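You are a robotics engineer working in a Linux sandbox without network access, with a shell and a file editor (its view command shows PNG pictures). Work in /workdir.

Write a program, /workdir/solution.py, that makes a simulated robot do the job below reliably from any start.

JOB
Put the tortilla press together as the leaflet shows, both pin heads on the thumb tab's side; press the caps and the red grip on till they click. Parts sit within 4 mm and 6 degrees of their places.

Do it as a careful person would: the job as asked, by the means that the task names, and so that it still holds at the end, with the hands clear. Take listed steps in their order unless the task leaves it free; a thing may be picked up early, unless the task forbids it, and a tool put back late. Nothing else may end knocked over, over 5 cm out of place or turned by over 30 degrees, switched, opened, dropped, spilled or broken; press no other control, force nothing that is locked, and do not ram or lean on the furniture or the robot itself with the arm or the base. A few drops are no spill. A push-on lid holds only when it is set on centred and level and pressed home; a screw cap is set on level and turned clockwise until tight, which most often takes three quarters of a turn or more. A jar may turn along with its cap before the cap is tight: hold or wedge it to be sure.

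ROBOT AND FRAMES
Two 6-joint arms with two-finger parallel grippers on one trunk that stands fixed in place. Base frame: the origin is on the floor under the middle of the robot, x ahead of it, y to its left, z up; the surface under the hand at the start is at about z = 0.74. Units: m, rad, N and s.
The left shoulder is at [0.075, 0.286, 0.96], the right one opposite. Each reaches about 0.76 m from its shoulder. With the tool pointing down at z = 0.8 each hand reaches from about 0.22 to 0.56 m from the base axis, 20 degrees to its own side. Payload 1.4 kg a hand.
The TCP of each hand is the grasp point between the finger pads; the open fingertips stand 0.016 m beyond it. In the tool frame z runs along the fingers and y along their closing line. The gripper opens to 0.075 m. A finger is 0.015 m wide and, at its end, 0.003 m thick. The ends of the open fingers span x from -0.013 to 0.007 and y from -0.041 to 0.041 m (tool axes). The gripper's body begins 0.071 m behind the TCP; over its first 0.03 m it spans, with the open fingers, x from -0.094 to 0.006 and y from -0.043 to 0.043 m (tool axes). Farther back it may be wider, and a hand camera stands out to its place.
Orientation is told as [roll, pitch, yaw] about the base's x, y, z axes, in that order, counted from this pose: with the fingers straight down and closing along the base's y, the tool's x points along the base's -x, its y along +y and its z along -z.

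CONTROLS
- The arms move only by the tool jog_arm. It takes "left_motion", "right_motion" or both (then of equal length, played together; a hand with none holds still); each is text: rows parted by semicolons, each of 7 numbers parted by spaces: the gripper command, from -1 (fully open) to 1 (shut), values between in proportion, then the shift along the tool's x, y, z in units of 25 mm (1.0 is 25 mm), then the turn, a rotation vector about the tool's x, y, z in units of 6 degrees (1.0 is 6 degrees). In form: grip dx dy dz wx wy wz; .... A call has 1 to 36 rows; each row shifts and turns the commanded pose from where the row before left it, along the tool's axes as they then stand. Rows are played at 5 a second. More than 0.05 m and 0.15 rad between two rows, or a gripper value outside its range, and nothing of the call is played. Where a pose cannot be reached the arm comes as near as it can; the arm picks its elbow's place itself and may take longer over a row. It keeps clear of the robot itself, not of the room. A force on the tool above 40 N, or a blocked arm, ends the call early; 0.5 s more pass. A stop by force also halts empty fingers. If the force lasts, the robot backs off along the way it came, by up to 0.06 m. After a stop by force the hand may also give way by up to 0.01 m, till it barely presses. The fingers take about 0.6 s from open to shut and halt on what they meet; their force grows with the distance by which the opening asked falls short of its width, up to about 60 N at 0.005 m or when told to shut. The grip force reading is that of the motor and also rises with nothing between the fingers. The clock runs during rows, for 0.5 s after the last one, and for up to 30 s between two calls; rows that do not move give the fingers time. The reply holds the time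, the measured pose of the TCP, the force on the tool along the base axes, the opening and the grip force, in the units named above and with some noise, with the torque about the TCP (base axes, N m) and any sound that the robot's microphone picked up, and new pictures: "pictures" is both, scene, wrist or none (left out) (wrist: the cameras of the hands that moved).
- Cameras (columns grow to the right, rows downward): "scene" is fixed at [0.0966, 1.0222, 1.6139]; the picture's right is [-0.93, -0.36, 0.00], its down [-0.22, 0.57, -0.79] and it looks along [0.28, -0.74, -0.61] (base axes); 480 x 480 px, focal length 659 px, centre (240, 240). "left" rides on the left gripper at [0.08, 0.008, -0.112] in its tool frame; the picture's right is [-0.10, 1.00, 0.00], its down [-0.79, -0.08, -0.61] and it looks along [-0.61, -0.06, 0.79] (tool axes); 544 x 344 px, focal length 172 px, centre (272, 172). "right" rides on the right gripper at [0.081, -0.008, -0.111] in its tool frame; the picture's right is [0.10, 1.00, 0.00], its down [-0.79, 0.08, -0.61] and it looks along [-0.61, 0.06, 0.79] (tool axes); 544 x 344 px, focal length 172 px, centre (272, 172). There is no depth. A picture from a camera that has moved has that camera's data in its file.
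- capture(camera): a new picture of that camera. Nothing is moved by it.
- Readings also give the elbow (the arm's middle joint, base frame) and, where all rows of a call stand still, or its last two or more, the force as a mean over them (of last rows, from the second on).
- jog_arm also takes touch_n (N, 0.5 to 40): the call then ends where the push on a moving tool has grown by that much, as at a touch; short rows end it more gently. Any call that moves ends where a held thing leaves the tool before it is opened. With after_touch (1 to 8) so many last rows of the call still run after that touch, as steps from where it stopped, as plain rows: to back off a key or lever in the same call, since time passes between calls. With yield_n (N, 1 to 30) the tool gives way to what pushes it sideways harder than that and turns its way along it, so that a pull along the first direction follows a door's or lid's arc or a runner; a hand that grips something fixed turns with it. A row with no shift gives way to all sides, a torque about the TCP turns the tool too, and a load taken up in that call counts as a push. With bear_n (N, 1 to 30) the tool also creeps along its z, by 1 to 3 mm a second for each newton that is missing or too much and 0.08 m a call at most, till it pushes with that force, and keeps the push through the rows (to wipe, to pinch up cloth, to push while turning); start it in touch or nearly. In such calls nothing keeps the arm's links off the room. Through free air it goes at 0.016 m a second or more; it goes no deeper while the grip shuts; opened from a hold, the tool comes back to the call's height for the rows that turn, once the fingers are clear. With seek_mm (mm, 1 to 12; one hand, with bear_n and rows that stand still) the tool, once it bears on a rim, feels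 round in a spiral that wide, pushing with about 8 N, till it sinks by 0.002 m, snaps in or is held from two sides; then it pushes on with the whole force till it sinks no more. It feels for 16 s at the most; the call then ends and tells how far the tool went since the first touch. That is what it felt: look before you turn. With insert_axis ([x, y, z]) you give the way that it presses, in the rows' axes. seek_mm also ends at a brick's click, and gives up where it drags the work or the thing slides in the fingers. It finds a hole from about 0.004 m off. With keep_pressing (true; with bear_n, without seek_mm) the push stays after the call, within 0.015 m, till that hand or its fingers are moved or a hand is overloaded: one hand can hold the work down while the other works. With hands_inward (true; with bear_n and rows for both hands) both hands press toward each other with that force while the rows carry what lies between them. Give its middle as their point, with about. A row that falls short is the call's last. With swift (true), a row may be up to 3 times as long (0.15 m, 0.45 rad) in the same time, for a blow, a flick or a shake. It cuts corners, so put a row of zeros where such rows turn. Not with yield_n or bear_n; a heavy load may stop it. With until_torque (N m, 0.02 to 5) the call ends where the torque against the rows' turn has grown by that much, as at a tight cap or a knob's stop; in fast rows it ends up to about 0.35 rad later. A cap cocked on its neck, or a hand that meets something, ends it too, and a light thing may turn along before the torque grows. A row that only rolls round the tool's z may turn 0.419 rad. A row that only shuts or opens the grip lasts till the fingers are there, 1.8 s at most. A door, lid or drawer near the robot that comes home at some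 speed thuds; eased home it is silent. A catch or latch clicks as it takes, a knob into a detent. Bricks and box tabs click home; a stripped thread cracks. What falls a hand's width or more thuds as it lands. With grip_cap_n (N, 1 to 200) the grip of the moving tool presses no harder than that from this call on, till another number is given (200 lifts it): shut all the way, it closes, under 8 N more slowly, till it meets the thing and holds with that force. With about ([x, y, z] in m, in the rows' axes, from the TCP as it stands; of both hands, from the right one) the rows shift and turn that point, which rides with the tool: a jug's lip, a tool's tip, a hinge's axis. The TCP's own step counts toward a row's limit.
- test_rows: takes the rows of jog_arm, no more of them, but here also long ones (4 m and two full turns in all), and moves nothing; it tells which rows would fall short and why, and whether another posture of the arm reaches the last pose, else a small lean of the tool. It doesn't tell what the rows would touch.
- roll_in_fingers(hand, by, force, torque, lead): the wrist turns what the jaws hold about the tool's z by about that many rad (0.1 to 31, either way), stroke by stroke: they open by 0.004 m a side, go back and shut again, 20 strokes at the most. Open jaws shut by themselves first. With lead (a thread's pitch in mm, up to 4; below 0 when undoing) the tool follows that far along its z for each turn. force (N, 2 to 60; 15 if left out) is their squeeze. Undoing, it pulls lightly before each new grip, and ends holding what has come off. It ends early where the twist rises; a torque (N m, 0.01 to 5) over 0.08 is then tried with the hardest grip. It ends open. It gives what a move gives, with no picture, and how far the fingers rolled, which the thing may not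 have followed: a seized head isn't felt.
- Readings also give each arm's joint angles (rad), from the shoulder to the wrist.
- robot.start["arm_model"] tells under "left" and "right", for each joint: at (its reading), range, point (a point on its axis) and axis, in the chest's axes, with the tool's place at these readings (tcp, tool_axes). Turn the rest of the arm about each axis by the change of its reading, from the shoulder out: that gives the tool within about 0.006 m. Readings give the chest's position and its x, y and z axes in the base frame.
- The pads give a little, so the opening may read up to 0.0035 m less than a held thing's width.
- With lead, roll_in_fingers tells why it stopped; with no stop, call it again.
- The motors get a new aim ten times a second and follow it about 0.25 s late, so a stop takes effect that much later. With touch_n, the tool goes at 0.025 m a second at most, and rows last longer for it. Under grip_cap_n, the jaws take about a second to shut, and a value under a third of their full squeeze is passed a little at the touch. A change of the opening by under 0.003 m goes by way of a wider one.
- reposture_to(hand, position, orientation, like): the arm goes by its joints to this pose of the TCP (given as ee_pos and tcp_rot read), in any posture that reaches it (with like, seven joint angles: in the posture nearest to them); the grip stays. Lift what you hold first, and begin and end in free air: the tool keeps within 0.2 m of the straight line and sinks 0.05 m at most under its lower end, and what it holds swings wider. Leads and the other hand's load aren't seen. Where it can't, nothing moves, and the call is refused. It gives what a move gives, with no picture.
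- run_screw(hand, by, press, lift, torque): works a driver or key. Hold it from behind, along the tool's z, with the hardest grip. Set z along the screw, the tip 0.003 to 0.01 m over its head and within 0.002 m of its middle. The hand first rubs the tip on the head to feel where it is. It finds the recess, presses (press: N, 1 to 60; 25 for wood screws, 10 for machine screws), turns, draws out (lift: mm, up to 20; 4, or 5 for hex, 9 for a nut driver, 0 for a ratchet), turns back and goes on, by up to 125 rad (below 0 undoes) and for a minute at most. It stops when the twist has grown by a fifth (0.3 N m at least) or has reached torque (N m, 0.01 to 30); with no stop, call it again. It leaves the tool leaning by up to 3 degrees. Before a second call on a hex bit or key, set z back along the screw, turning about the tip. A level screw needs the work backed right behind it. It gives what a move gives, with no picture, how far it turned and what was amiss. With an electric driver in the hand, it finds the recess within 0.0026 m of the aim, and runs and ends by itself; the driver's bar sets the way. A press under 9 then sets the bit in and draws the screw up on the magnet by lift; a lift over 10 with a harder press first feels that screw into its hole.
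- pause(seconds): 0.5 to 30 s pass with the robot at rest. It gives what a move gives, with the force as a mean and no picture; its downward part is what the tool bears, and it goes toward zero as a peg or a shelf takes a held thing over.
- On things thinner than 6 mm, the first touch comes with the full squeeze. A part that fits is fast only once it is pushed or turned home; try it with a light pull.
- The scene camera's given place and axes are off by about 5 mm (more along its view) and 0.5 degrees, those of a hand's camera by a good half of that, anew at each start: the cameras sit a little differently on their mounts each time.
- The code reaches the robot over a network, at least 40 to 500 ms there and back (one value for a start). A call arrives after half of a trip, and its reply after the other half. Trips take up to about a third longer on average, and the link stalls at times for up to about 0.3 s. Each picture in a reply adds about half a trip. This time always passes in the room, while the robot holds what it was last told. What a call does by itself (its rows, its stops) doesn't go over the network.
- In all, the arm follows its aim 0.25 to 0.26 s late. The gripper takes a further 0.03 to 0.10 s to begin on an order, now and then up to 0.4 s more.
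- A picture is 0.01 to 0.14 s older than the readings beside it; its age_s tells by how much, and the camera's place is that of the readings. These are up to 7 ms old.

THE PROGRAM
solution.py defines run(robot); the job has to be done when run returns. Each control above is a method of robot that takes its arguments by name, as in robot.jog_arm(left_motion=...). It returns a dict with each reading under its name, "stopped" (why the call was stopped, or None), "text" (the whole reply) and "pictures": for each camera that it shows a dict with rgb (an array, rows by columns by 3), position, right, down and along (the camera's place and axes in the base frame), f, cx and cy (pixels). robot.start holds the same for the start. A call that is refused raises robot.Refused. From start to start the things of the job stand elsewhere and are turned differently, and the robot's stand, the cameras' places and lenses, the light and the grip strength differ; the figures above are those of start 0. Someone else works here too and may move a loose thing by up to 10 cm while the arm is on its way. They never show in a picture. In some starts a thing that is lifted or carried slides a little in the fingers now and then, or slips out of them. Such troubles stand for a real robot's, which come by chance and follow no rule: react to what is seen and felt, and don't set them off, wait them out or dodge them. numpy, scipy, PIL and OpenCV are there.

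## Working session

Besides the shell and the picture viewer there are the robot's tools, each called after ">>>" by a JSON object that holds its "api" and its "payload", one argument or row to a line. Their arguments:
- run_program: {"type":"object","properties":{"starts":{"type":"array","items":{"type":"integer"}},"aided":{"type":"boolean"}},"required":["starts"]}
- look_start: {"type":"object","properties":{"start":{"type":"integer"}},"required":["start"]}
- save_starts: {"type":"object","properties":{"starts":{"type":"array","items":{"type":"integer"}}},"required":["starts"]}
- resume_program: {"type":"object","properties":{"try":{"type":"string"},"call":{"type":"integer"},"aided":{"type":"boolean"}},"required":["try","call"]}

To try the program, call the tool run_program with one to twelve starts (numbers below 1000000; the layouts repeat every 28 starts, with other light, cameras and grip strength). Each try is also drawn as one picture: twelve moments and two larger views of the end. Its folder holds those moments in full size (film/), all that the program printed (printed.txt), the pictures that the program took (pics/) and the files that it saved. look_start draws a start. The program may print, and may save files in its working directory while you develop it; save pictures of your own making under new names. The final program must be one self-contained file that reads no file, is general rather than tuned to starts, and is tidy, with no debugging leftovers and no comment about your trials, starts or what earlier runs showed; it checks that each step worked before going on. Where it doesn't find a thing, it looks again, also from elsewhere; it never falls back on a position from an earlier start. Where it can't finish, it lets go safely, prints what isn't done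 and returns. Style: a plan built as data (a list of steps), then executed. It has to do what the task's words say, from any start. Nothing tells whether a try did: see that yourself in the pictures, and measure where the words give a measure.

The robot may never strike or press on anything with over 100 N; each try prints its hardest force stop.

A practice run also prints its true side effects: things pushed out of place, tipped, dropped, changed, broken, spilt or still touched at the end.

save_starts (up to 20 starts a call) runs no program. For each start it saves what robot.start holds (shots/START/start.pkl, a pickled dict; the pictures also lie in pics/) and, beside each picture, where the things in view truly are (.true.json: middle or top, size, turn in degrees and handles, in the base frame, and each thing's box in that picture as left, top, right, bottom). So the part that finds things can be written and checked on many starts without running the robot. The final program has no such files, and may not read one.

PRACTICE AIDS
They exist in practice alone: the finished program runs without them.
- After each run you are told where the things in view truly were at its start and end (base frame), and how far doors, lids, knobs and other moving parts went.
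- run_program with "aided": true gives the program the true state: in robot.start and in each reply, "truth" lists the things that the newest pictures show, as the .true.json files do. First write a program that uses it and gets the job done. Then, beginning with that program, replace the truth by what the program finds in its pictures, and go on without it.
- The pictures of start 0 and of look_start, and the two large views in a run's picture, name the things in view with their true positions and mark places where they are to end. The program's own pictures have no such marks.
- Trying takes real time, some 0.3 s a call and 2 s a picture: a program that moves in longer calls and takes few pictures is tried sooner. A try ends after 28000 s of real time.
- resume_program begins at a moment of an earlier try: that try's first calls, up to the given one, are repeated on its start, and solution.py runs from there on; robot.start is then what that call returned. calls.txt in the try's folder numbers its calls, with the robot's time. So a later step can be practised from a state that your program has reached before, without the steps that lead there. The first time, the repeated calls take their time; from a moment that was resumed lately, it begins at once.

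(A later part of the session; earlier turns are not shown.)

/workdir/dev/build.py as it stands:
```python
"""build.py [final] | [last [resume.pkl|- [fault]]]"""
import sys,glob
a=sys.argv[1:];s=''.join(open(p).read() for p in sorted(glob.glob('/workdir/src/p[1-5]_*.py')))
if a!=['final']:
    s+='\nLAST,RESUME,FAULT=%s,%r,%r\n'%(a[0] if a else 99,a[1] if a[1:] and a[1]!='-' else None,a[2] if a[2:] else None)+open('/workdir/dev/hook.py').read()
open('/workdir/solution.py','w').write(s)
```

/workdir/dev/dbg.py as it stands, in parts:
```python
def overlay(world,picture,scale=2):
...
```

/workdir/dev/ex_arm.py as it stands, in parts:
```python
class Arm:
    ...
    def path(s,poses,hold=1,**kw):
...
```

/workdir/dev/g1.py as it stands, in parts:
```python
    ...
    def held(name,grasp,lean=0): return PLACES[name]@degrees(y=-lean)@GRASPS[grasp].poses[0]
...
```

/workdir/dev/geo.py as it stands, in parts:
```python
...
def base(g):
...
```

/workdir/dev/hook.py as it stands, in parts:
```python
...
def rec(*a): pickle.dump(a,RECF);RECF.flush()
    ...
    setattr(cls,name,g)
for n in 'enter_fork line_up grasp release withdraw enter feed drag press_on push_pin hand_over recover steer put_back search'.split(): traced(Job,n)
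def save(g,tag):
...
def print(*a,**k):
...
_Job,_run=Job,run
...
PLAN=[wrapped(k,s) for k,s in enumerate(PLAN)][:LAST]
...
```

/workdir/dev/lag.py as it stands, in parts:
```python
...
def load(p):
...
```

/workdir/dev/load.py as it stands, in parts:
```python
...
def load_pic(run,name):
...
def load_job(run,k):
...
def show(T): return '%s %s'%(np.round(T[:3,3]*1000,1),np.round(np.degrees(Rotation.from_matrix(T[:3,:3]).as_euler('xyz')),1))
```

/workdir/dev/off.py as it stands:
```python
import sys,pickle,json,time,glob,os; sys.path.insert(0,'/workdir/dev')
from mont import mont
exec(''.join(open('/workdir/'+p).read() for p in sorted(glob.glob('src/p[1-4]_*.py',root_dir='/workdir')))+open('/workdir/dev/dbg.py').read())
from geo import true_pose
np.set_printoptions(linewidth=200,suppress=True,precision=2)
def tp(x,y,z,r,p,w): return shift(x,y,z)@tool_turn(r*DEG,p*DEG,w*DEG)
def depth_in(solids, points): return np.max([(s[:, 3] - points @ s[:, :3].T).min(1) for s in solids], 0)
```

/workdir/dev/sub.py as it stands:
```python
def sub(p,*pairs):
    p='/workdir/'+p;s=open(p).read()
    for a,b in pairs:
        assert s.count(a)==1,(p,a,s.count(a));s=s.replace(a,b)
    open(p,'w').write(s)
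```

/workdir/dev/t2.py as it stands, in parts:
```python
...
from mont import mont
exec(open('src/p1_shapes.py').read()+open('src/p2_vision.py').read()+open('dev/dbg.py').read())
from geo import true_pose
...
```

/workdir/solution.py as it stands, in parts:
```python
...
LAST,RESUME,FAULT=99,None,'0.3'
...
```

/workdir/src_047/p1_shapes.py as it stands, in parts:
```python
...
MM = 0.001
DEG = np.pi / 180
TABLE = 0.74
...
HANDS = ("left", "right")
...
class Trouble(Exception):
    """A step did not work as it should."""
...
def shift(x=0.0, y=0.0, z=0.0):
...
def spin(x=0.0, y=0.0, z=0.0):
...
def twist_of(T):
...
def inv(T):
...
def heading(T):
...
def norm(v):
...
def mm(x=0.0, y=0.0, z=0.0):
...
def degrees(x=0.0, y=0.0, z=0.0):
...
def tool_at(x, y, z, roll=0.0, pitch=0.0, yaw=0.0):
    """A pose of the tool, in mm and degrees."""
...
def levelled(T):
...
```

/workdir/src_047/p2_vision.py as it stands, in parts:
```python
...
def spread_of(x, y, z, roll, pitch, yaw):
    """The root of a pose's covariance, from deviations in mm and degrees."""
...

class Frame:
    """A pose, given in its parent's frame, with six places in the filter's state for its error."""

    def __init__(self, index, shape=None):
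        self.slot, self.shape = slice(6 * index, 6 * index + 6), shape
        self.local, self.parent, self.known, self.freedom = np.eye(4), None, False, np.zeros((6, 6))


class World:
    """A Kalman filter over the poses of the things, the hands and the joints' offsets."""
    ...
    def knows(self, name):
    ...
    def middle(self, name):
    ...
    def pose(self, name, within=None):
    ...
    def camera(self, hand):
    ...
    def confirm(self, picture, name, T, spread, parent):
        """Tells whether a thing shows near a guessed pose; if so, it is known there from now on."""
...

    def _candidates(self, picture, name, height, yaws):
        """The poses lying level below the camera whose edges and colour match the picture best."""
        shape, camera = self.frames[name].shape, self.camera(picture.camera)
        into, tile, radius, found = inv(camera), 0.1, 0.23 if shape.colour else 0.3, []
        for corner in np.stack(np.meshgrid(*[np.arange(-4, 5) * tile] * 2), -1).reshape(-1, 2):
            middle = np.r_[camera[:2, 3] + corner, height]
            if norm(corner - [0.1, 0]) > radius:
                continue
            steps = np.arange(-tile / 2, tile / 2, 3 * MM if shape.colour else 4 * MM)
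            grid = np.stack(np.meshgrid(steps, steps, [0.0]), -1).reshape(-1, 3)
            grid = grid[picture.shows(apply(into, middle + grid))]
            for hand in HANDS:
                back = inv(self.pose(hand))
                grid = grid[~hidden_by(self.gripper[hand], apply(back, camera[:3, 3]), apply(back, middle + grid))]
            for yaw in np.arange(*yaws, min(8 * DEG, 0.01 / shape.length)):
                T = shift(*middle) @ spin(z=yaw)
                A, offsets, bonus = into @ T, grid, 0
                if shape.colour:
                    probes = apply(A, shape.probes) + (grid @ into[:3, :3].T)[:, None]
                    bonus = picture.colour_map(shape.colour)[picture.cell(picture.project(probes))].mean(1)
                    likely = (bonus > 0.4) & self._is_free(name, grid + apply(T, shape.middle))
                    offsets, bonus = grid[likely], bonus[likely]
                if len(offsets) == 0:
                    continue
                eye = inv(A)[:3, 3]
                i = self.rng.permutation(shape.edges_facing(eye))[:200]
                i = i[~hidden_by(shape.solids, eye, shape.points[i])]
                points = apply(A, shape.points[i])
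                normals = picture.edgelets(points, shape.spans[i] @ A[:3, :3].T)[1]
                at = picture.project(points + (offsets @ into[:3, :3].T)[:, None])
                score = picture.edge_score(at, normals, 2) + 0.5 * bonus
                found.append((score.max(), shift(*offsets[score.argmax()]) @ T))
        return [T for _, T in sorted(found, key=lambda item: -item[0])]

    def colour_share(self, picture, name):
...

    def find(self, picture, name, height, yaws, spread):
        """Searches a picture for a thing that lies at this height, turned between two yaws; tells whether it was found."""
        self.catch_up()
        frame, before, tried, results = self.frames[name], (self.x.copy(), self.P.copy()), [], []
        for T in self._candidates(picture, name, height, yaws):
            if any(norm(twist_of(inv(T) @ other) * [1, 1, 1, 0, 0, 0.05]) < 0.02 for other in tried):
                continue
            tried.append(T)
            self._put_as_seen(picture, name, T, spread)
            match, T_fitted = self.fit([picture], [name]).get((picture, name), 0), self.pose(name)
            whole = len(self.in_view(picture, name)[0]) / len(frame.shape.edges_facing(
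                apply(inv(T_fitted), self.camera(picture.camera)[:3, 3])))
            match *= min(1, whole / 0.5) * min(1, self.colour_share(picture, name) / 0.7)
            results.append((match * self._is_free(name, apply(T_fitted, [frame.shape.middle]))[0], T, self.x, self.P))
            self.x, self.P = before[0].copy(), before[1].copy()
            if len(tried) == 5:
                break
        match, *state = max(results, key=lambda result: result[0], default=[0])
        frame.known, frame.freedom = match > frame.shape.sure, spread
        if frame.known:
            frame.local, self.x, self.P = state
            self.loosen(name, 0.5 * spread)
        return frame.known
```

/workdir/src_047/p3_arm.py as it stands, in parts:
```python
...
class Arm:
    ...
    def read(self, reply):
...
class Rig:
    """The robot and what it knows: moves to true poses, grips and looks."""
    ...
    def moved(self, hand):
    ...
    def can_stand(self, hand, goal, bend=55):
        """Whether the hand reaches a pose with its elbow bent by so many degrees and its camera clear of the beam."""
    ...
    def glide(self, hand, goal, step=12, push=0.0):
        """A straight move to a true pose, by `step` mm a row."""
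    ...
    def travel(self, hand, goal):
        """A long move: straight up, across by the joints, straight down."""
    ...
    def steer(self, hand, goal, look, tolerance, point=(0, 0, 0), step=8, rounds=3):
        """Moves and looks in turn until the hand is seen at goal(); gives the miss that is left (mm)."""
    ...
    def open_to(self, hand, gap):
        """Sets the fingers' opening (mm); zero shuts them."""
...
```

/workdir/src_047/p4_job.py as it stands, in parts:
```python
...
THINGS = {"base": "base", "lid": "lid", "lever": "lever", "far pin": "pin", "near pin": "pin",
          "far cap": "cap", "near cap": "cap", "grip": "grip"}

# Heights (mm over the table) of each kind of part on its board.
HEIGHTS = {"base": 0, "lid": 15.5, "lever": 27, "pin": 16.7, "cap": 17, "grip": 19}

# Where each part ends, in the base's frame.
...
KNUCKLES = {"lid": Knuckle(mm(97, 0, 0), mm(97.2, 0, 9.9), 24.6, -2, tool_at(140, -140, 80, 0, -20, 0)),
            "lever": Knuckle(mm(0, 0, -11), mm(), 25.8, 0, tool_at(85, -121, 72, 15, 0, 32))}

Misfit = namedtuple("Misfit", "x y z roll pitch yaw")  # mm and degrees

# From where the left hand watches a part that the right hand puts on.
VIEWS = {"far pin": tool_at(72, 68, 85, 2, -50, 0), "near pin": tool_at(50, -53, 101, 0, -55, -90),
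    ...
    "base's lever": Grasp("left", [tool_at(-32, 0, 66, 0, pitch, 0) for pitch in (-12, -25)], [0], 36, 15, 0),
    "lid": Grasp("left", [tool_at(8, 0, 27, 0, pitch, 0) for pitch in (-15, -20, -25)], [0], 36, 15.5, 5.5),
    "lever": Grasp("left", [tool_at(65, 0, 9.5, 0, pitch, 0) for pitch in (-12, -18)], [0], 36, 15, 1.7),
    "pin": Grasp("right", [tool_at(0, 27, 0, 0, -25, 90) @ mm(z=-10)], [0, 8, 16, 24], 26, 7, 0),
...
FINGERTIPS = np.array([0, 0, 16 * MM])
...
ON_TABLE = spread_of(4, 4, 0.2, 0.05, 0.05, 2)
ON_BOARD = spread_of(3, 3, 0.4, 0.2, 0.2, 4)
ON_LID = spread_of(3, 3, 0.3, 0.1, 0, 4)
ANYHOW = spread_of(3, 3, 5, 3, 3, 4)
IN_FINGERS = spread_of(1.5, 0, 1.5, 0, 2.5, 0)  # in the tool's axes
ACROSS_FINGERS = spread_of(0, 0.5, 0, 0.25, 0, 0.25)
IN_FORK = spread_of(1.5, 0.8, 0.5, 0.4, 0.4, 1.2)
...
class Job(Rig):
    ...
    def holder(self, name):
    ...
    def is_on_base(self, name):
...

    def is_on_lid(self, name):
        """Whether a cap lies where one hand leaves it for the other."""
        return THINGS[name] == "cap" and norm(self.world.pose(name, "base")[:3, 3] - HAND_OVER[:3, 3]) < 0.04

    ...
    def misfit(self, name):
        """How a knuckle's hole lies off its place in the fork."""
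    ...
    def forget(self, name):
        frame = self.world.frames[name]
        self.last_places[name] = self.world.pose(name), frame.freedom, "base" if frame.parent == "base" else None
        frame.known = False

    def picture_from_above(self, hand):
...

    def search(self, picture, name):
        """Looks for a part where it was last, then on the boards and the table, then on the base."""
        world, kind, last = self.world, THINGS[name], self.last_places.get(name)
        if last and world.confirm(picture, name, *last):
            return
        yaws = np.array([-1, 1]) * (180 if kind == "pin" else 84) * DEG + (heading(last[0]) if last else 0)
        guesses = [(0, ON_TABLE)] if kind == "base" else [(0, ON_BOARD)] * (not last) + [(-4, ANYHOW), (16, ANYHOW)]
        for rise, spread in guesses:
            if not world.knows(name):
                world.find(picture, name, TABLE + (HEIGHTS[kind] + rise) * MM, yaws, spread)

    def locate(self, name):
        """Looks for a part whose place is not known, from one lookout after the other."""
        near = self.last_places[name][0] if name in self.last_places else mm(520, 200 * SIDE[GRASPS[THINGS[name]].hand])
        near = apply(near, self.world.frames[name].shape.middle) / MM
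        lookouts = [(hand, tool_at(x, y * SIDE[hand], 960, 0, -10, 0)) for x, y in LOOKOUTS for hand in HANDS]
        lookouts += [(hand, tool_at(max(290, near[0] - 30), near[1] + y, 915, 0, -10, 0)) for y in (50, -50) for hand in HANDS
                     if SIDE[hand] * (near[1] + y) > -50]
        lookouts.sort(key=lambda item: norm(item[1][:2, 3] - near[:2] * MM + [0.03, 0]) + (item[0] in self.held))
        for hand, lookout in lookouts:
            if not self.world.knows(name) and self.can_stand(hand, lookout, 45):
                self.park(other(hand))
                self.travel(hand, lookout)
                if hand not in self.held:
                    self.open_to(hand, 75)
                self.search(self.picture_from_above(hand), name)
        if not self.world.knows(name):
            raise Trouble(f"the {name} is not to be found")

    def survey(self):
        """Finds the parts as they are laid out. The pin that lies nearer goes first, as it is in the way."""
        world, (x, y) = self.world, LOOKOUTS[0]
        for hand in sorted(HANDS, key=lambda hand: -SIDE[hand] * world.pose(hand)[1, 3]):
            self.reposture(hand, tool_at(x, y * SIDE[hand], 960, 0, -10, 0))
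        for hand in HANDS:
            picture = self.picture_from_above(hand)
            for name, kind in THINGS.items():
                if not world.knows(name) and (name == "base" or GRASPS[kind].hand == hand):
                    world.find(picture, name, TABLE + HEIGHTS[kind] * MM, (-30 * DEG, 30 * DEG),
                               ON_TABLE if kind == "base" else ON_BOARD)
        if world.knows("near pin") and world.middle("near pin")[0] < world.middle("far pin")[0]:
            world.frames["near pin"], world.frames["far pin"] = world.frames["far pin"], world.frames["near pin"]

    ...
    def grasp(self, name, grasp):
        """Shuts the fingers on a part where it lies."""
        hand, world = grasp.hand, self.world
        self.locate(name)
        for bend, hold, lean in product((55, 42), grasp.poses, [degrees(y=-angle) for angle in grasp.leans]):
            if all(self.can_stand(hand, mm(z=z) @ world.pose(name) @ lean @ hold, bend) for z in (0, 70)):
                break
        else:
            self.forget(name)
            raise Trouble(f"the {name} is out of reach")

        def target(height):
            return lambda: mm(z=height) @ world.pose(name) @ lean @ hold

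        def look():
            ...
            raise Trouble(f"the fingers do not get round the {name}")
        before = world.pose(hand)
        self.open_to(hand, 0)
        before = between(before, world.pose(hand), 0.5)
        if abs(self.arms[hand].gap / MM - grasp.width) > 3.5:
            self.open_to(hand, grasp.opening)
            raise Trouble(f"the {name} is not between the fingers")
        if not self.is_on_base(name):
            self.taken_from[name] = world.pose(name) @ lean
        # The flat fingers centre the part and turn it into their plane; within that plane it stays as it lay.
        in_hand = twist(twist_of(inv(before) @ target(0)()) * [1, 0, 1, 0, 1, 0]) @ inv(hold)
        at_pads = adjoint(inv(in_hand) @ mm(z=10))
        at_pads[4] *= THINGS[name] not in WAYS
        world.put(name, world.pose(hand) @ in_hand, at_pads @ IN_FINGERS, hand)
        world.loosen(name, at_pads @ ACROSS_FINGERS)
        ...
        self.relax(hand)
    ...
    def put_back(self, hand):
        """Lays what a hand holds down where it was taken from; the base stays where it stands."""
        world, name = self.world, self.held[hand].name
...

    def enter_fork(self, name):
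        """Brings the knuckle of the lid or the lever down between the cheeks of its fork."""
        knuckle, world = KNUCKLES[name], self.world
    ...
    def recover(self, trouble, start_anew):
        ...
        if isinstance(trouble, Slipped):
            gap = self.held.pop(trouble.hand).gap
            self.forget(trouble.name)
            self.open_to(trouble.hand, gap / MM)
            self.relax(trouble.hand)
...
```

```bash
cd /workdir && cat > /tmp/ed1.py <<'EOF'
exec(open('dev/sub.py').read())
sub('src/p2_vision.py',
('''    def _candidates(self, picture, name, height, yaws):
        """The poses lying level below the camera whose edges and colour match the picture best."""
''','''    def _candidates(self, picture, name, rest, yaws):
        """For each patch of the table below the camera and each yaw: the best match of edges and colour, and its pose."""
'''),
('''            middle = np.r_[camera[:2, 3] + corner, height]
''','''            middle = np.r_[camera[:2, 3] + corner, TABLE + rest[2, 3]]
'''),
('''                T = shift(*middle) @ spin(z=yaw)
''','''                T = shift(*middle[:2], TABLE) @ spin(z=yaw) @ rest
'''),
('''        return [T for _, T in sorted(found, key=lambda item: -item[0])]
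''','''        return found
'''),
('''    def find(self, picture, name, height, yaws, spread):
        """Searches a picture for a thing that lies at this height, turned between two yaws; tells whether it was found."""
''','''    def find(self, picture, name, rests, yaws, spread):
        """Tells whether a thing shows that rests at one of these heights and tilts, turned between two yaws."""
'''),
('''        for T in self._candidates(picture, name, height, yaws):
            if any(norm(twist_of(inv(T) @ other) * [1, 1, 1, 0, 0, 0.05]) < 0.02 for other in tried):
''','''        candidates = [item for rest in rests for item in self._candidates(picture, name, rest, yaws)]
        for _, T in sorted(candidates, key=lambda item: -item[0]):
            if any(norm(twist_of(inv(T) @ other) * [1, 1, 1, 0.02, 0.05, 0.05]) < 0.02 for other in tried):
'''),
('''            if len(tried) == 5:
''','''            if len(tried) == 3 + 2 * len(rests):
'''))
sub('src/p4_job.py',
('''# Heights (mm over the table) of each kind of part on its board.
HEIGHTS = {"base": 0, "lid": 15.5, "lever": 27, "pin": 16.7, "cap": 17, "grip": 19}
''','''# How each kind of part rests over the table: as it is laid out, and after a fall.
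LAID_OUT = {"base": mm(), "lid": mm(z=15.5), "lever": mm(z=27), "pin": mm(z=16.7), "cap": mm(z=17), "grip": mm(z=19)}
FALLEN = {kind: [mm(z=z) @ LAID_OUT[kind] for z in (-4, 16)] for kind in ("pin", "cap", "grip")}
FALLEN["lid"] = [mm(z=z) for z in (8, 28, 48)]
FALLEN["lever"] = [mm(z=z) for z in (14, 27, 50)] + [mm(z=z) @ degrees(y=4) @ degrees(x=roll) for z in (25, 55) for roll in (-90, 90)]
'''),
('''ANYHOW = spread_of(3, 3, 5, 3, 3, 4)
''','''ANYHOW = spread_of(3, 3, 5, 3, 3, 4)
TUMBLED = spread_of(3, 3, 8, 7, 7, 4)
'''),
('''        frame = self.world.frames[name]
        self.last_places[name] = self.world.pose(name), frame.freedom, "base" if frame.parent == "base" else None
        frame.known = False
''','''        frame = self.world.frames[name]
        self.last_places[name] = Place(self.world.pose(name), frame.freedom, frame.parent)
        frame.known = False
'''),
('''        if last and world.confirm(picture, name, *last):
            return
        yaws = np.array([-1, 1]) * (180 if kind == "pin" else 84) * DEG + (heading(last[0]) if last else 0)
        guesses = [(0, ON_TABLE)] if kind == "base" else [(0, ON_BOARD)] * (not last) + [(-4, ANYHOW), (16, ANYHOW)]
        for rise, spread in guesses:
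            if not world.knows(name):
                world.find(picture, name, TABLE + (HEIGHTS[kind] + rise) * MM, yaws, spread)
''','''        yaws = np.array([-1, 1]) * (180 if kind == "pin" else 84) * DEG + (heading(last.pose) if last else 0)
        if last and (last.parent == "base" or last.parent is None and name not in KNUCKLES):
            world.confirm(picture, name, *last)
        if not world.knows(name) and (kind == "base" or not last):
            self.find_laid_out(picture, name, yaws)
        if not world.knows(name) and kind != "base":
            world.find(picture, name, FALLEN[kind], yaws, TUMBLED if name in KNUCKLES else ANYHOW)
'''),
('''    def search(self, picture, name):
        """Looks for a part where it was last, then on the boards and the table, then on the base."""
''','''    def find_laid_out(self, picture, name, yaws):
        self.world.find(picture, name, [LAID_OUT[THINGS[name]]], yaws, ON_TABLE if name == "base" else ON_BOARD)

    def search(self, picture, name):
        """Looks for a part where it lay last, then as it is laid out, then as it may have fallen."""
'''),
('''self.last_places[name][0] if''','''self.last_places[name].pose if'''),
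('''                    world.find(picture, name, TABLE + HEIGHTS[kind] * MM, (-30 * DEG, 30 * DEG),
                               ON_TABLE if kind == "base" else ON_BOARD)
''','''                    self.find_laid_out(picture, name, (-30 * DEG, 30 * DEG))
'''),
('''Misfit = namedtuple("Misfit", "x y z roll pitch yaw")  # mm and degrees
''','''Misfit = namedtuple("Misfit", "x y z roll pitch yaw")  # mm and degrees
Place = namedtuple("Place", "pose spread parent")
'''))
EOF
python3 /tmp/ed1.py && grep -n "HEIGHTS" src/*.py; sed -n 411,445p runs/047_start2821/dev.txt | cut -c1-200; cat dev/dbg.py | head -30
```

```text
===== 5 lay the lever into the tall fork
370 jog_ r p[ 311.5 -428.8  932.5] gap 4.5 F[3.1, -1.6, 1.4]
371 repo r p[ 311.2 -428.7  932. ] gap 4.5 F[-1.6, 2.8, -0.9]
372 jog_ r p[ 311.2 -428.9  932. ] gap 4.5 F[-1.3, 2.5, -0.2]
373 jog_ l p[461.1 219.  962.3] gap 16.0 F[0.5, 0.5, -2.9]
374 jog_ l p[459.7 218.7 962.4] gap 74.7 F[-0.8, 0.6, -2.5]
> search lever
   375 look l0.0/0.0 lever 0.34 [439.2 217.9 834.8] [-0.7  0.1  7.1] x3
   375 find l0.3/0.0 lever True [447.7 211.8 759.1] [-1.4  2.7 20.9] x8
> grasp lever
376 jog_ l p[510.8 238.7 836.5] gap 74.7 F[0.2, -0.8, 1.4]
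377 jog_ l p[511.3 239.8 836.4] gap 35.5 F[-0.4, 0.2, 2.1]
   378 look l2.2/0.2 lever 0.62 [444.5 212.5 765.7] [ 0.8  2.6 21.2] x1
> steer left 3.5
379 jog_ l p[504.1 235.6 794.7] gap 35.5 F[-0.7, 0.1, 2.0]
   380 look l2.4/0.3 lever 0.61 [445.  212.5 764.5] [ 2.   2.1 21.2] x1
   trim 1 calls 3.7 -> 3.1 [-5.3, 1.9, 0.6]
   382 look l0.9/0.3 lever 0.58 [445.  212.5 764.2] [ 2.5  2.  21.2] x1
< steer 3.7
> steer left 1.7
383 jog_ l p[509.7 236.3 770.5] gap 35.5 F[-5.2, 1.3, 0.9]
   384 look l0.4/0.0 lever 0.61 [443.7 213.6 769.7] [ 4.7 -3.1 20.4] x2
   trim 2 calls 12.8 -> 1.3 [6.7, -0.5, -1.4]
   387 look l3.1/0.2 lever 0.51 [443.6 213.6 770.8] [ 5.  -3.  20.4] x3
!! 387 lay the lever into the tall fork: the lever does not show where it was
> recover
> withdraw left
388 jog_ l p[505.8 236.6 879.2] gap 35.5 F[-0.8, 0.7, -1.5]
> withdraw right
389 jog_ r p[ 311.7 -430.2  932.5] gap 4.5 F[-1.2, 1.7, 0.2]
===== 5 lay the lever into the tall fork
390 jog_ l p[466.2 220.5 964. ] gap 35.5 F[3.4, 0.2, -0.9]
391 jog_ l p[466.1 219.9 964. ] gap 74.5 F[2.0, 0.1, -0.6]
> search lever
   392 look l1.2/0.1 lever 0.70 [444.3 213.5 763.3] [ 0.2 -0.  21.3] x2
def overlay(world,picture,scale=2):
    im=cv2.resize(picture.rgb,None,fx=scale,fy=scale,interpolation=cv2.INTER_CUBIC);C=inv(world.camera(picture.camera))
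    for k,n in enumerate(world.things):
        if not world.knows(n): continue
        for u in picture.project(apply(C@world.pose(n),world.in_view(picture,n)[0])):
            x,y=((u+.5)*scale-.5).round().astype(int);im[y:y+1+scale//3,x:x+1+scale//3]=[(0,255,0),(0,0,255),(255,0,255),(0,255,255)][k%4]
    return im
```

```bash
cd /workdir && cat > dev/refind.py <<'EOF'
"""refind.py RUN:call:name ...  offline search on a saved picture"""
exec(open('/workdir/dev/load.py').read())
import re
def records(run):
    f=open('/workdir/runs/%s/rec.pkl'%run,'rb');out=[]
    while True:
        try: out.append(pickle.load(f))
        except Exception: return out
def at_call(run,call):
    ks=[(int(k),int(n)) for k,n in re.findall(r'== saved (\d+) call (\d+)',open('/workdir/runs/%s/dev.txt'%run).read()) if int(n)<call]
    g=load_job(run,max(ks,key=lambda a:a[1])[0]);w=g.world
    for r in records(run):
        if r[1]<call and r[0]=='play': a=g.arms[r[2]];a.q,a.reading,a.gap=r[6:9];a.slack=np.zeros(6)
        if r[1]<call and r[0]=='look': last=r[3]
    for h in HANDS: g.moved(h)
    p=load_pic(run,os.path.basename(glob.glob('/workdir/runs/%s/pics/%03d_*.png'%(run,call))[0])[:-4])
    g.arms[p.camera].reading=p.given_pose@g.arms[p.camera].tool_in_camera;g.moved(p.camera)
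    return g,p,last
_fit=World.fit
def fit(w,pictures,names):
    T=w.pose(names[0]);r=_fit(w,pictures,names)
    if VERB: print('   try',show(T),'->',show(w.pose(names[0])),['%.2f'%v for v in r.values()])
    return r
World.fit=fit
VERB=os.environ.get('V')
if __name__=='__main__':
    ims=[]
    for a in sys.argv[1:]:
        run,call,name=a.split(':');g,p,last=at_call(run,int(call));w=g.world
        g.forget(name);g.last_places[name]=Place(last.get(name,w.pose(name)),None,'left');t=time.time();g.search(p,name)
        print(a,w.knows(name),show(w.pose(name)),'%.0fs'%(time.time()-t))
        f='/tmp/rf%d.png'%len(ims);Image.fromarray(overlay(w,p)).save(f);ims.append(f)
    print(' '.join(ims))
EOF
V=1 OMP_NUM_THREADS=1 python3 dev/refind.py 047_start2821:375:lever; grep -n "search lid\|search lever" -A3 runs/04[5-7]*/dev.txt | grep find | cut -c1-150
```

```text
runs/046_start2811/dev.txt-87-   54 find l0.3/0.0 lid True [510.6 433.7 756.3] [ -0.3  -0.4 178.2] x8
runs/047_start2808/dev.txt-395-   380 find l0.5/0.1 lever True [432.9 216.7 762.7] [-1.8 -0.4  4.1] x8
runs/047_start2808/dev.txt-429-   409 find l0.0/0.0 lever True [433.2 222.2 763. ] [-0.4 -0.4  0.3] x8
runs/047_start2811/dev.txt-90-   57 find l0.2/0.0 lid True [510.3 433.1 754.9] [ 0.2 -0.1 -1.5] x8
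runs/047_start2811/dev.txt-120-   75 find l0.3/0.0 lid True [511.7 430.5 755.7] [ 0.3 -0.6 -2.2] x8
runs/047_start2811/dev.txt-170-   113 find l0.9/0.1 lid True ~[ 11.5 -15.6   8.2] [-6.2 -6.3 -2. ] x8
runs/047_start2811/dev.txt-546-   464 find l0.3/0.1 lever True [419.7 314.6 765.5] [-9.  -0.3 -1. ] x8
runs/047_start2815/dev.txt-99-   60 find l0.3/0.0 lid True [525.  326.2 756. ] [-0.  -0.2 -1.2] x8
runs/047_start2816/dev.txt-86-   54 find l0.4/0.1 lid True [522.6 320.5 755.7] [-0.  -0.3  1.6] x8
runs/047_start2820/dev.txt-396-   369 find l0.1/0.0 lever True [446.8 231.2 764.4] [-0.3  2.  -5.2] x8
runs/047_start2821/dev.txt-419-   375 find l0.3/0.0 lever True [447.7 211.8 759.1] [-1.4  2.7 20.9] x8
runs/047_start2822/dev.txt-93-   66 find l0.5/0.0 lid True [533.3 234.5 755.2] [-0.4 -0.  -2.5] x8
runs/047_start2824/dev.txt-92-   59 find l0.2/0.0 lid True [537.1 228.  753.1] [-0.5 -1.9 -2.3] x8Traceback (most recent call last):
  File "/workdir/dev/refind.py", line 29, in <module>
    run,call,name=a.split(':');g,p,last=at_call(run,int(call));w=g.world
                                        ~~~~~~~^^^^^^^^^^^^^^^
  File "/workdir/dev/refind.py", line 16, in at_call
    p=load_pic(run,os.path.basename(glob.glob('/workdir/runs/%s/pics/%03d_*.png'%(run,call))[0])[:-4])
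                                    ~~~~~~~~~~~~~~~~~~~~~~~~~~~~~~~~~~~~~~~~~~~~~~~~~~~~~~~~^^^
IndexError: list index out of range
```

```bash
cd /workdir && ls runs/047_start2821/pics | grep png | tr '\n' ' ' | cut -c1-2500; echo; sed -n 1,8p runs/047_start2821/calls.txt | cut -c1-150; ls runs/047_start2821/ov | tr '\n' ' ' | cut -c1-600
```

```text
000_left.png 000_right.png 000_scene.png 005_left.png 006_right.png 016_left.png 018_left.png 020_left.png 024_left.png 034_left.png 039_left.png 041_left.png 044_left.png 050_left.png 054_right.png 057_left.png 058_right.png 060_left.png 061_right.png 065_left.png 066_right.png 068_left.png 069_right.png 074_left.png 075_right.png 077_left.png 078_right.png 081_left.png 082_right.png 084_left.png 085_right.png 088_left.png 089_right.png 092_left.png 093_right.png 098_left.png 099_right.png 104_left.png 105_right.png 110_left.png 111_right.png 116_left.png 117_right.png 122_right.png 124_right.png 126_right.png 129_right.png 131_right.png 136_right.png 139_left.png 142_left.png 143_right.png 145_left.png 146_right.png 151_left.png 153_right.png 156_left.png 157_right.png 160_left.png 161_right.png 165_left.png 166_right.png 169_left.png 170_right.png 173_left.png 174_right.png 178_left.png 179_right.png 182_left.png 183_right.png 187_left.png 188_right.png 191_left.png 192_right.png 195_left.png 196_right.png 199_left.png 200_right.png 204_left.png 205_right.png 208_left.png 209_right.png 214_left.png 215_right.png 218_left.png 219_right.png 222_left.png 223_right.png 227_left.png 228_right.png 231_left.png 232_right.png 235_left.png 236_right.png 237_left.png 238_right.png 250_right.png 252_right.png 254_right.png 258_right.png 269_right.png 273_right.png 275_right.png 279_right.png 281_right.png 289_right.png 292_right.png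 296_right.png 299_right.png 301_right.png 303_right.png 305_right.png 309_right.png 313_right.png 320_left.png 322_left.png 324_left.png 326_left.png 331_left.png 333_left.png 336_right.png 338_right.png 340_left.png 341_right.png 344_left.png 345_right.png 346_left.png 347_right.png 350_left.png 352_left.png 355_left.png 358_left.png 361_left.png 364_left.png 367_left.png 390_left.png 394_left.png 396_left.png 398_left.png 404_left.png 417_left.png 421_left.png 423_left.png 425_left.png 427_left.png 430_left.png 435_left.png 438_left.png 440_left.png 443_left.png 448_left.png 451_left.png 453_left.png 456_left.png 458_left.png 467_left.png 472_left.png 477_right.png 479_left.png 480_right.png 482_left.png 483_right.png 486_left.png 487_right.png 489_left.png 490_right.png 492_left.png 493_right.png 495_left.png 496_right.png 498_left.png 499_right.png 501_left.png 502_right.png 505_left.png 506_right.png 510_left.png 511_right.png 516_left.png 517_right.png 521_left.png 522_right.png 525_left.png 526_right.png 530_left.png 531_right.p

1 1.4 s reposture_to
2 2.4 s jog_arm
3 3.5 s reposture_to
4 4.5 s jog_arm
5 4.6 s capture
6 11.5 s capture
7 15.0 s jog_arm
8 18.4 s jog_arm
0005_left.jpg 0006_right.jpg 0013_left.jpg 0015_left.jpg 0017_left.jpg 0020_left.jpg 0028_left.jpg 0032_left.jpg 0034_left.jpg 0036_left.jpg 0041_left.jpg 0044_right.jpg 0047_left.jpg 0047_right.jpg 0050_left.jpg 0050_right.jpg 0054_left.jpg 0054_right.jpg 0057_left.jpg 0057_right.jpg 0062_left.jpg 0062_right.jpg 0065_left.jpg 0065_right.jpg 0068_left.jpg 0068_right.jpg 0071_left.jpg 0071_right.jpg 0074_left.jpg 0074_right.jpg 0078_left.jpg 0078_right.jpg 0083_left.jpg 0083_right.jpg 0088_left.jpg 0088_right.jpg 0093_left.jpg 0093_right.jpg 0098_left.jpg 0098_right.jpg 0102_right.jpg 0104_righ
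```

```bash
cd /workdir && python3 - <<'EOF'
exec(open('dev/sub.py').read())
sub('dev/refind.py',("""    p=load_pic(run,os.path.basename(glob.glob('/workdir/runs/%s/pics/%03d_*.png'%(run,call))[0])[:-4])
""","""    caps=[int(l.split()[0]) for l in open('/workdir/runs/%s/calls.txt'%run) if 'capture' in l]
    names=sorted((os.path.basename(f)[:-4] for f in glob.glob('/workdir/runs/%s/pics/*.png'%run) if '/000_' not in f),key=lambda s:int(s.split('_')[0]))
    assert len(caps)==len(names),(len(caps),len(names));p=load_pic(run,names[caps.index(call)])
"""))
EOF
V=1 OMP_NUM_THREADS=1 python3 dev/refind.py 047_start2821:375:lever 047_start2811:464:lever 047_start2820:369:lever
```

```text
   try [438.5 215.7 765. ] [-90.    4.   20.3] -> [439.1 213.8 756.9] [-92.3   0.6  22. ] ['0.83']
   try [426.5 215.7 795. ] [-90.    4.   20.3] -> [435.6 215.  765. ] [-92.4   2.2  21.9] ['0.82']
   try [438.5 211.7 765. ] [90.   4.  20.3] -> [440.  211.7 757.6] [84.6  0.1 20.2] ['0.70']
   try [442.5 211.7 767. ] [ 0.   0.  23.1] -> [443.6 213.7 767.4] [-3.8  2.6 21.6] ['0.73']
   try [414.5 203.7 790. ] [ 0.   0.  23.1] -> [420.1 207.3 789.8] [-6.6  1.3 22. ] ['0.62']
   try [426.5 211.7 795. ] [90.   4.  20.3] -> [438.9 213.2 757.9] [85.   0.2 20. ] ['0.72']
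   try [434.5 207.7 790. ] [ 0.   0.  25.9] -> [440.4 215.4 783.5] [-5.1  5.3 21.4] ['0.73']
   try [702.5 435.7 765. ] [-90.    4.   73.1] -> [705.7 445.1 746.7] [-96.4   1.2  68.7] ['0.49']
   try [686.5 107.7 754. ] [ 0.   0.  89.7] -> [705.5 103.9 746.2] [-7.7 13.4 76.7] ['0.47']
   try [702.5 435.7 795. ] [-90.    4.   89.7] -> [700.1 442.6 807.3] [-85.2   9.   84.9] ['0.52']
   try [682.5 195.7 795. ] [ 90.    4.  -32.4] -> [700.7 188.3 783.9] [ 91.4  16.1 -31.2] ['0.63']
   try [662.5 111.7 765. ] [-90.    4.   81.4] -> [665.3 108.9 752.7] [-84.1   7.3  76.1] ['0.53']
   try [670.5 107.7 765. ] [90.  4. 87.] -> [678.  102.4 752. ] [90.5 16.8 74.3] ['0.57']
   try [490.5 227.7 765. ] [-90.    4.   28.7] -> [490.7 231.6 758.8] [-94.9   0.5  22.1] ['0.54']
   try [702.5 427.7 765. ] [90.   4.  73.1] -> [710.3 449.2 762.6] [84.2  4.4 68.7] ['0.52']
   try [682.5 195.7 795. ] [-90.    4.  -32.4] -> [702.3 187.6 781.4] [-86.8  10.7 -33. ] ['0.57']
   try [666.5 403.7 795. ] [-90.    4.   70.3] -> [668.7 406.3 792.4] [-88.2   4.9  72.7] ['0.52']
047_start2821:375:lever True [439.1 213.8 756.9] [-92.3   0.6  22. ] 31s
   try [415.8 314.  754. ] [ 0.   0.  -2.5] -> [417.8 315.7 760.1] [-0.5 -0.4 -1.5] ['0.89']
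   try [419.8 314.  765. ] [90.   4.  -2.5] -> [425.  310.1 741.3] [84.1 -3.9 -0.7] ['0.68']
   try [699.8 270.  795. ] [-90.    4.  -16.4] -> [699.8 270.  795. ] [-90.    4.  -16.4] ['0.44']
   try [655.8 178.  765. ] [ 90.   4. -83.] -> [655.8 178.  765. ] [ 90.   4. -83.] ['0.44']
   try [663.8 178.  765. ] [-90.    4.  -85.8] -> [665.7 175.3 762. ] [-91.6   4.4 -84.9] ['0.59']
   try [711.8 382.  754. ] [0.  0.  0.3] -> [709.3 377.5 753. ] [1.3 0.7 2.1] ['0.51']
   try [699.8 562.  765. ] [90.   4.  72.5] -> [705.2 576.1 750.8] [88.4  2.4 68. ] ['0.47']
   try [695.8 570.  767. ] [ 0.   0.  75.2] -> [691.  562.9 765.7] [-4.4 -1.4 75.1] ['0.45']
   try [715.8 574.  765. ] [90.  4. 78.] -> [710.4 565.8 788.3] [95.2 10.1 80.3] ['0.53']
   try [439.8 310.  754. ] [0.  0.  0.3] -> [440.1 314.2 756. ] [-8.6  4.7 -2.4] ['0.72']
   try [715.8 586.  765. ] [-90.    4.   80.8] -> [714.6 584.9 769.6] [-82.8   3.9  83.3] ['0.48']
   try [687.8 562.  765. ] [-90.    4.   69.7] -> [691.5 571.4 748.4] [-94.2  -0.1  66.2] ['0.46']
   try [695.8 270.  754. ] [  0.    0.  -19.2] -> [695.3 296.5 758.7] [  0.1   2.7 -31.3] ['0.46']
   try [707.8 266.  795. ] [ 90.    4.  -16.4] -> [698.1 268.  800.7] [ 91.2   4.8 -15.8] ['0.51']
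   try [687.8 270.  790. ] [  0.    0.  -16.4] -> [687.8 270.  790. ] [  0.    0.  -16.4] ['0.40']
   try [711.8 122.  765. ] [-90.    4.  -44.1] -> [711.8 122.  765. ] [-90.    4.  -44.1] ['0.31']
   try [707.8 566.  765. ] [-90.    4.   75.2] -> [707.8 566.5 749.8] [-88.6   0.3  70.9] ['0.46']
047_start2811:464:lever True [417.8 315.7 760.1] [-0.5 -0.4 -1.5] 29s
   try [434.2 233.4 767. ] [ 0.   0.  -5.2] -> [437.9 232.4 766.9] [ 0.1  0.1 -5.6] ['0.82']
   try [438.2 229.4 790. ] [ 0.   0.  -5.2] -> [442.6 230.8 783.1] [ 1.3  4.8 -5.3] ['0.76']
   try [458.2 233.4 765. ] [-90.    4.   -5.2] -> [445.3 233.3 792.5] [-88.5  10.5  -5. ] ['0.56']
   try [418.2 237.4 790. ] [ 0.  0. -8.] -> [430.1 232.2 779.1] [ 1.8  0.7 -5.6] ['0.77']
   try [450.2 229.4 765. ] [90.   4.  -5.2] -> [448.1 227.5 778.3] [91.3 10.7 -3.9] ['0.57']
   try [422.2 233.4 795. ] [-90.    4.   -5.2] -> [435.9 233.8 770.5] [-89.4   2.2  -5.5] ['0.64']
   try [422.2 229.4 795. ] [90.   4.  -5.2] -> [421.  227.9 814.8] [93.8 13.2 -4. ] ['0.53']
   try [666.2 417.4 795. ] [-90.    4.   75.3] -> [666.2 417.4 795. ] [-90.    4.   75.3] ['0.43']
   try [702.2 433.4 765. ] [-90.    4.   75.3] -> [692.2 403.3 769.9] [-88.8  -1.2  79.3] ['0.48']
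   try [470.2 233.4 765. ] [ 90.    4.  -10.8] -> [479.  228.6 748. ] [88.4  5.3 -5.1] ['0.55']
   try [458.2 233.4 795. ] [-90.   4.  -8.] -> [466.3 232.4 777. ] [-88.9   8.2  -6. ] ['0.60']
   try [698.2 425.4 767. ] [ 0.   0.  75.3] -> [710.6 441.3 774.2] [ 4.4  9.4 75.5] ['0.58']
   try [702.2 433.4 765. ] [90.   4.  72.5] -> [703.2 433.8 763.2] [92.2 -0.8 73.9] ['0.47']
   try [434.2 229.4 765. ] [-90.    4.   -2.5] -> [420.8 234.4 816. ] [-90.5  13.4  -5.5] ['0.51']
   try [398.2 237.4 754. ] [ 0.   0.  -5.2] -> [400.2 237.1 753.7] [ 0.  -5.2 -6.1] ['0.48']
   try [422.2 225.4 754. ] [0.  0.  0.3] -> [436.2 235.6 761. ] [ 0.6 -1.8 -5.5] ['0.81']
   try [674.2 405.4 790. ] [ 0.  0. 78.] -> [674.2 405.4 790. ] [ 0.  0. 78.] ['0.44']
047_start2820:369:lever True [437.9 232.4 766.9] [ 0.1  0.1 -5.6] 32s
/tmp/rf0.png /tmp/rf1.png /tmp/rf2.png
```

```bash
cd /workdir && cat > /tmp/ed2.py <<'EOF'
exec(open('dev/sub.py').read())
sub('src/p2_vision.py',
('''class Frame:
''','''# Where a thing is looked for: within a way and a turn of a pose.
Scope = namedtuple("Scope", "pose way turn")


class Frame:
'''),
('''    def _candidates(self, picture, name, rest, yaws):''','''    def _candidates(self, picture, name, rest, scope):'''),
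('''            if norm(corner - [0.1, 0]) > radius:
''','''            if norm(corner - [0.1, 0]) > radius or norm(middle[:2] - scope.pose[:2, 3]) > scope.way:
'''),
('''            for yaw in np.arange(*yaws, min(8 * DEG, 0.01 / shape.length)):
''','''            for yaw in heading(scope.pose) + np.arange(-scope.turn, scope.turn, min(8 * DEG, 0.01 / shape.length)):
'''),
('''    def find(self, picture, name, rests, yaws, spread):
        """Tells whether a thing shows that rests at one of these heights and tilts, turned between two yaws."""
''','''    def find(self, picture, name, rests, scope, spread):
        """Searches a picture for a thing that rests at one of these heights and tilts; tells whether it was found."""
'''),
('''self._candidates(picture, name, rest, yaws)]''','''self._candidates(picture, name, rest, scope)]'''))
sub('src/p4_job.py',
('''    def find_laid_out(self, picture, name, yaws):
        self.world.find(picture, name, [LAID_OUT[THINGS[name]]], yaws, ON_TABLE if name == "base" else ON_BOARD)
''','''    def find_laid_out(self, picture, name, turn_by):
        scope = Scope(np.eye(4), np.inf, turn_by * DEG)
        self.world.find(picture, name, [LAID_OUT[THINGS[name]]], scope, ON_TABLE if name == "base" else ON_BOARD)
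'''),
('''        yaws = np.array([-1, 1]) * (180 if kind == "pin" else 84) * DEG + (heading(last.pose) if last else 0)
''',''),
('''            self.find_laid_out(picture, name, yaws)
        if not world.knows(name) and kind != "base":
            world.find(picture, name, FALLEN[kind], yaws, TUMBLED if name in KNUCKLES else ANYHOW)
''','''            self.find_laid_out(picture, name, 84)
        if not world.knows(name) and kind != "base":
            way, spread = (0.2, TUMBLED) if name in KNUCKLES and last else (np.inf, ANYHOW)
            scope = Scope(last.pose if last else np.eye(4), way, np.pi if kind == "pin" else 84 * DEG)
            world.find(picture, name, FALLEN[kind], scope, spread)
'''),
('''self.find_laid_out(picture, name, (-30 * DEG, 30 * DEG))''','''self.find_laid_out(picture, name, 30)'''),
('''            self.taken_from[name] = world.pose(name) @ lean
''','''            self.taken_from.setdefault(name, world.pose(name) @ lean)
'''),
('''        """Lays what a hand holds down where it was taken from; the base stays where it stands."""''',
 '''        """Lays what a hand holds down where it was first taken from; the base stays where it stands."""'''),
('''    def is_on_lid(self, name):
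''','''    def is_on_side(self, name):
        return abs(self.world.pose(name)[2, 1]) > 0.7

    def is_on_lid(self, name):
'''),
('''    def enter_fork(self, name):
''','''    def tip_over(self, name):
        """Pushes the top of a knuckle that stands on end, so that the part falls on its underside."""
        world, side = self.world, np.sign(self.world.pose(name)[2, 1])

        def beside(y, z):
            return levelled(world.pose(name)) @ tool_at(0, side * y, z, 0, -15, 0) @ shift(*-FINGERTIPS)

        def look():
            self.look(["left"], name)

        self.travel("left", beside(-27, 60))
        self.open_to("left", 0)
        look()
        self.steer("left", lambda: beside(-27, 10), look, 3, FINGERTIPS, rounds=2)
        push = beside(30, 24)
        self.forget(name)
        self.glide("left", push, step=4, push=2)
        self.locate(name)
        if self.is_on_side(name):
            raise Trouble(f"the {name} stays on its side")

    def enter_fork(self, name):
'''),
('''        self.locate(name)
        if self.is_on_base(name) and self.misfit(name).z < 3''','''        self.locate(name)
        if self.is_on_side(name):
            self.tip_over(name)
        if self.is_on_base(name) and self.misfit(name).z < 3'''),
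('''            gap = self.held.pop(trouble.hand).gap
            self.forget(trouble.name)
''','''            gap, spot = self.held.pop(trouble.hand).gap, self.world.middle(trouble.name)
            for name in KNUCKLES:  # a falling part may have knocked these over
                if self.world.knows(name) and name not in self.done and norm(self.world.middle(name) - spot) < 0.2:
                    self.forget(name)
            self.forget(trouble.name)
'''))
sub('dev/refind.py',("g.forget(name);g.last_places[name]=Place(last.get(name,w.pose(name)),None,'left')","T=last.get(name,w.pose(name));g.forget(name);g.last_places[name]=Place(T,None,'left')"))
EOF
python3 /tmp/ed2.py
cat > dev/fault.py <<'EOF'
frng=np.random.default_rng(int(time.time()*1e6)%2**31);COUNT={};NDROP=Counter()
_bear=_Job.bear;_play2=Rig.play;_pick=_Job.pick
if 'short' in FAULT: PLAN[:]=[s for s in PLAN if s.name in('survey','base','lid','lever')]
def let_fall(self,hand,how):
    name=self.held[hand].name;print('FAULT',how,name,show(self.world.pose(name)))
    self.open_to(hand,self.arms[hand].gap/MM+7);self.open_to(hand,0)
def pick(self,name,grasp):
    had=self.holder(name)==grasp.hand;side=False
    if not had and name in KNUCKLES and NDROP[name]<(2 if 'short' in FAULT else 1):
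        NDROP[name]+=1;side=name=='lever' and NDROP[name]==1 and 'side' in FAULT and frng.random()<0.6
        if not side: COUNT[name]=int(frng.uniform(8,60))
    _pick(self,name,grasp)
    if side:
        for roll in frng.permutation([-72,72]):
            goal=self.taken_from[name]@mm(-40,0,30)@degrees(x=roll)@inv(self.world.pose(name,'left'))
            if self.can_stand('left',goal,40):
                self.glide('left',mm(z=40)@goal);self.glide('left',goal);let_fall(self,'left','side')
        print('FAULT side out of reach')
def play(self,hand,aims):
    hold=self.held.get(hand)
    if hold and hold.name in COUNT and self.arms[hand].weight:
        aims=list(aims);k=COUNT[hold.name]
        if k<len(aims):
            del COUNT[hold.name]
            if k: _play2(self,hand,aims[:k])
            let_fall(self,hand,'drop')
        else: COUNT[hold.name]-=len(aims)
    return _play2(self,hand,aims)
_Job.pick=pick;Rig.play=play
EOF
sed -i "s/'enter_fork line_up/'tip_over enter_fork line_up/" dev/hook.py
OMP_NUM_THREADS=1 python3 dev/mock.py 3; OMP_NUM_THREADS=1 python3 dev/mock.py 5 0.03 1 | tail -12; OMP_NUM_THREADS=1 python3 dev/refind.py 047_start2821:375:lever 047_start2811:113:lid 047_start2811:57:lid 047_start2824:59:lid
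```

```text
The press is put together.
604 calls 6 s
press the far cap on: the far cap has slipped out of the left hand
press the far cap on: the far cap has slipped out of the left hand
press the far cap on: the left hand was held back on its way
lay the lever into the tall fork: the lever does not show where it was
lay the lever into the tall fork: the lever has slipped out of the left hand
The press is put together.
936 calls 9 s
047_start2821:375:lever True [436.1 213.8 765.3] [-92.6   2.4  21.9] 19s
047_start2811:113:lid True [367.2  53.1 772. ] [-1.8 -9.5  4.2] 11s
047_start2811:57:lid True [512.3 438.3 758.1] [ 1.4 -0.2 -2.3] 12s
047_start2824:59:lid True [537.6 228.7 752.3] [-0.5 -0.3 -2.6] 11s
/tmp/rf0.png /tmp/rf1.png /tmp/rf2.png /tmp/rf3.png
```

```bash
cd /workdir && cat > /tmp/ed3.py <<'EOF'
exec(open('dev/sub.py').read())
sub('src/p4_job.py',
('''        def beside(y, z):
            return levelled(world.pose(name)) @ tool_at(0, side * y, z, 0, -15, 0) @ shift(*-FINGERTIPS)

        def look():
            self.look(["left"], name)

        self.travel("left", beside(-27, 60))
''','''        def beside(y, z):
            pitch = -15 if world.pose(name)[0, 3] > 0.31 else 5
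            return levelled(world.pose(name)) @ tool_at(0, side * y, z, 0, pitch, 0) @ shift(*-FINGERTIPS)

        def look():
            self.look(["left"], name)

        if not self.can_stand("left", beside(-27, 10), 42):
            self.forget(name)
            raise Trouble(f"the {name} is out of reach")
        self.travel("left", beside(-27, 60))
'''),
("for pitch in (-15, -20, -25)], [0], 36, 15.5, 5.5)","for pitch in (-15, -20, -25, -5, -32)], [0], 36, 15.5, 5.5)"),
("for pitch in (-12, -18)], [0], 36, 15, 1.7)","for pitch in (-12, -18, -2, -23)], [0], 36, 15, 1.7)"))
EOF
python3 /tmp/ed3.py; OMP_NUM_THREADS=1 python3 dev/mock.py 3; python3 dev/build.py 99 - short,side; tail -c 600 solution.py
```

```text
The press is put together.
604 calls 6 s
obot.n;step.action(job,*a)
        job.done.add(step.name);job.play('left',[job.arms['left'].aim]);save(job,k+1);_print('%d:%d/%.0fs'%(k,job.robot.n-n,time.time()-T0),end=' ')
    return step._replace(action=action)
PLAN=[wrapped(k,s) for k,s in enumerate(PLAN)][:LAST]
def run(robot):
    global Job,T0
    T0=time.time();job=begin(robot,RESUME);Job=lambda r:job
    if os.path.exists('/workdir/dev/fault.py') and FAULT: exec(open('/workdir/dev/fault.py').read(),globals())
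    try: _run(robot)
    except SystemExit: _print('dev time limit')
    except Exception: say(traceback.format_exc());raise
```

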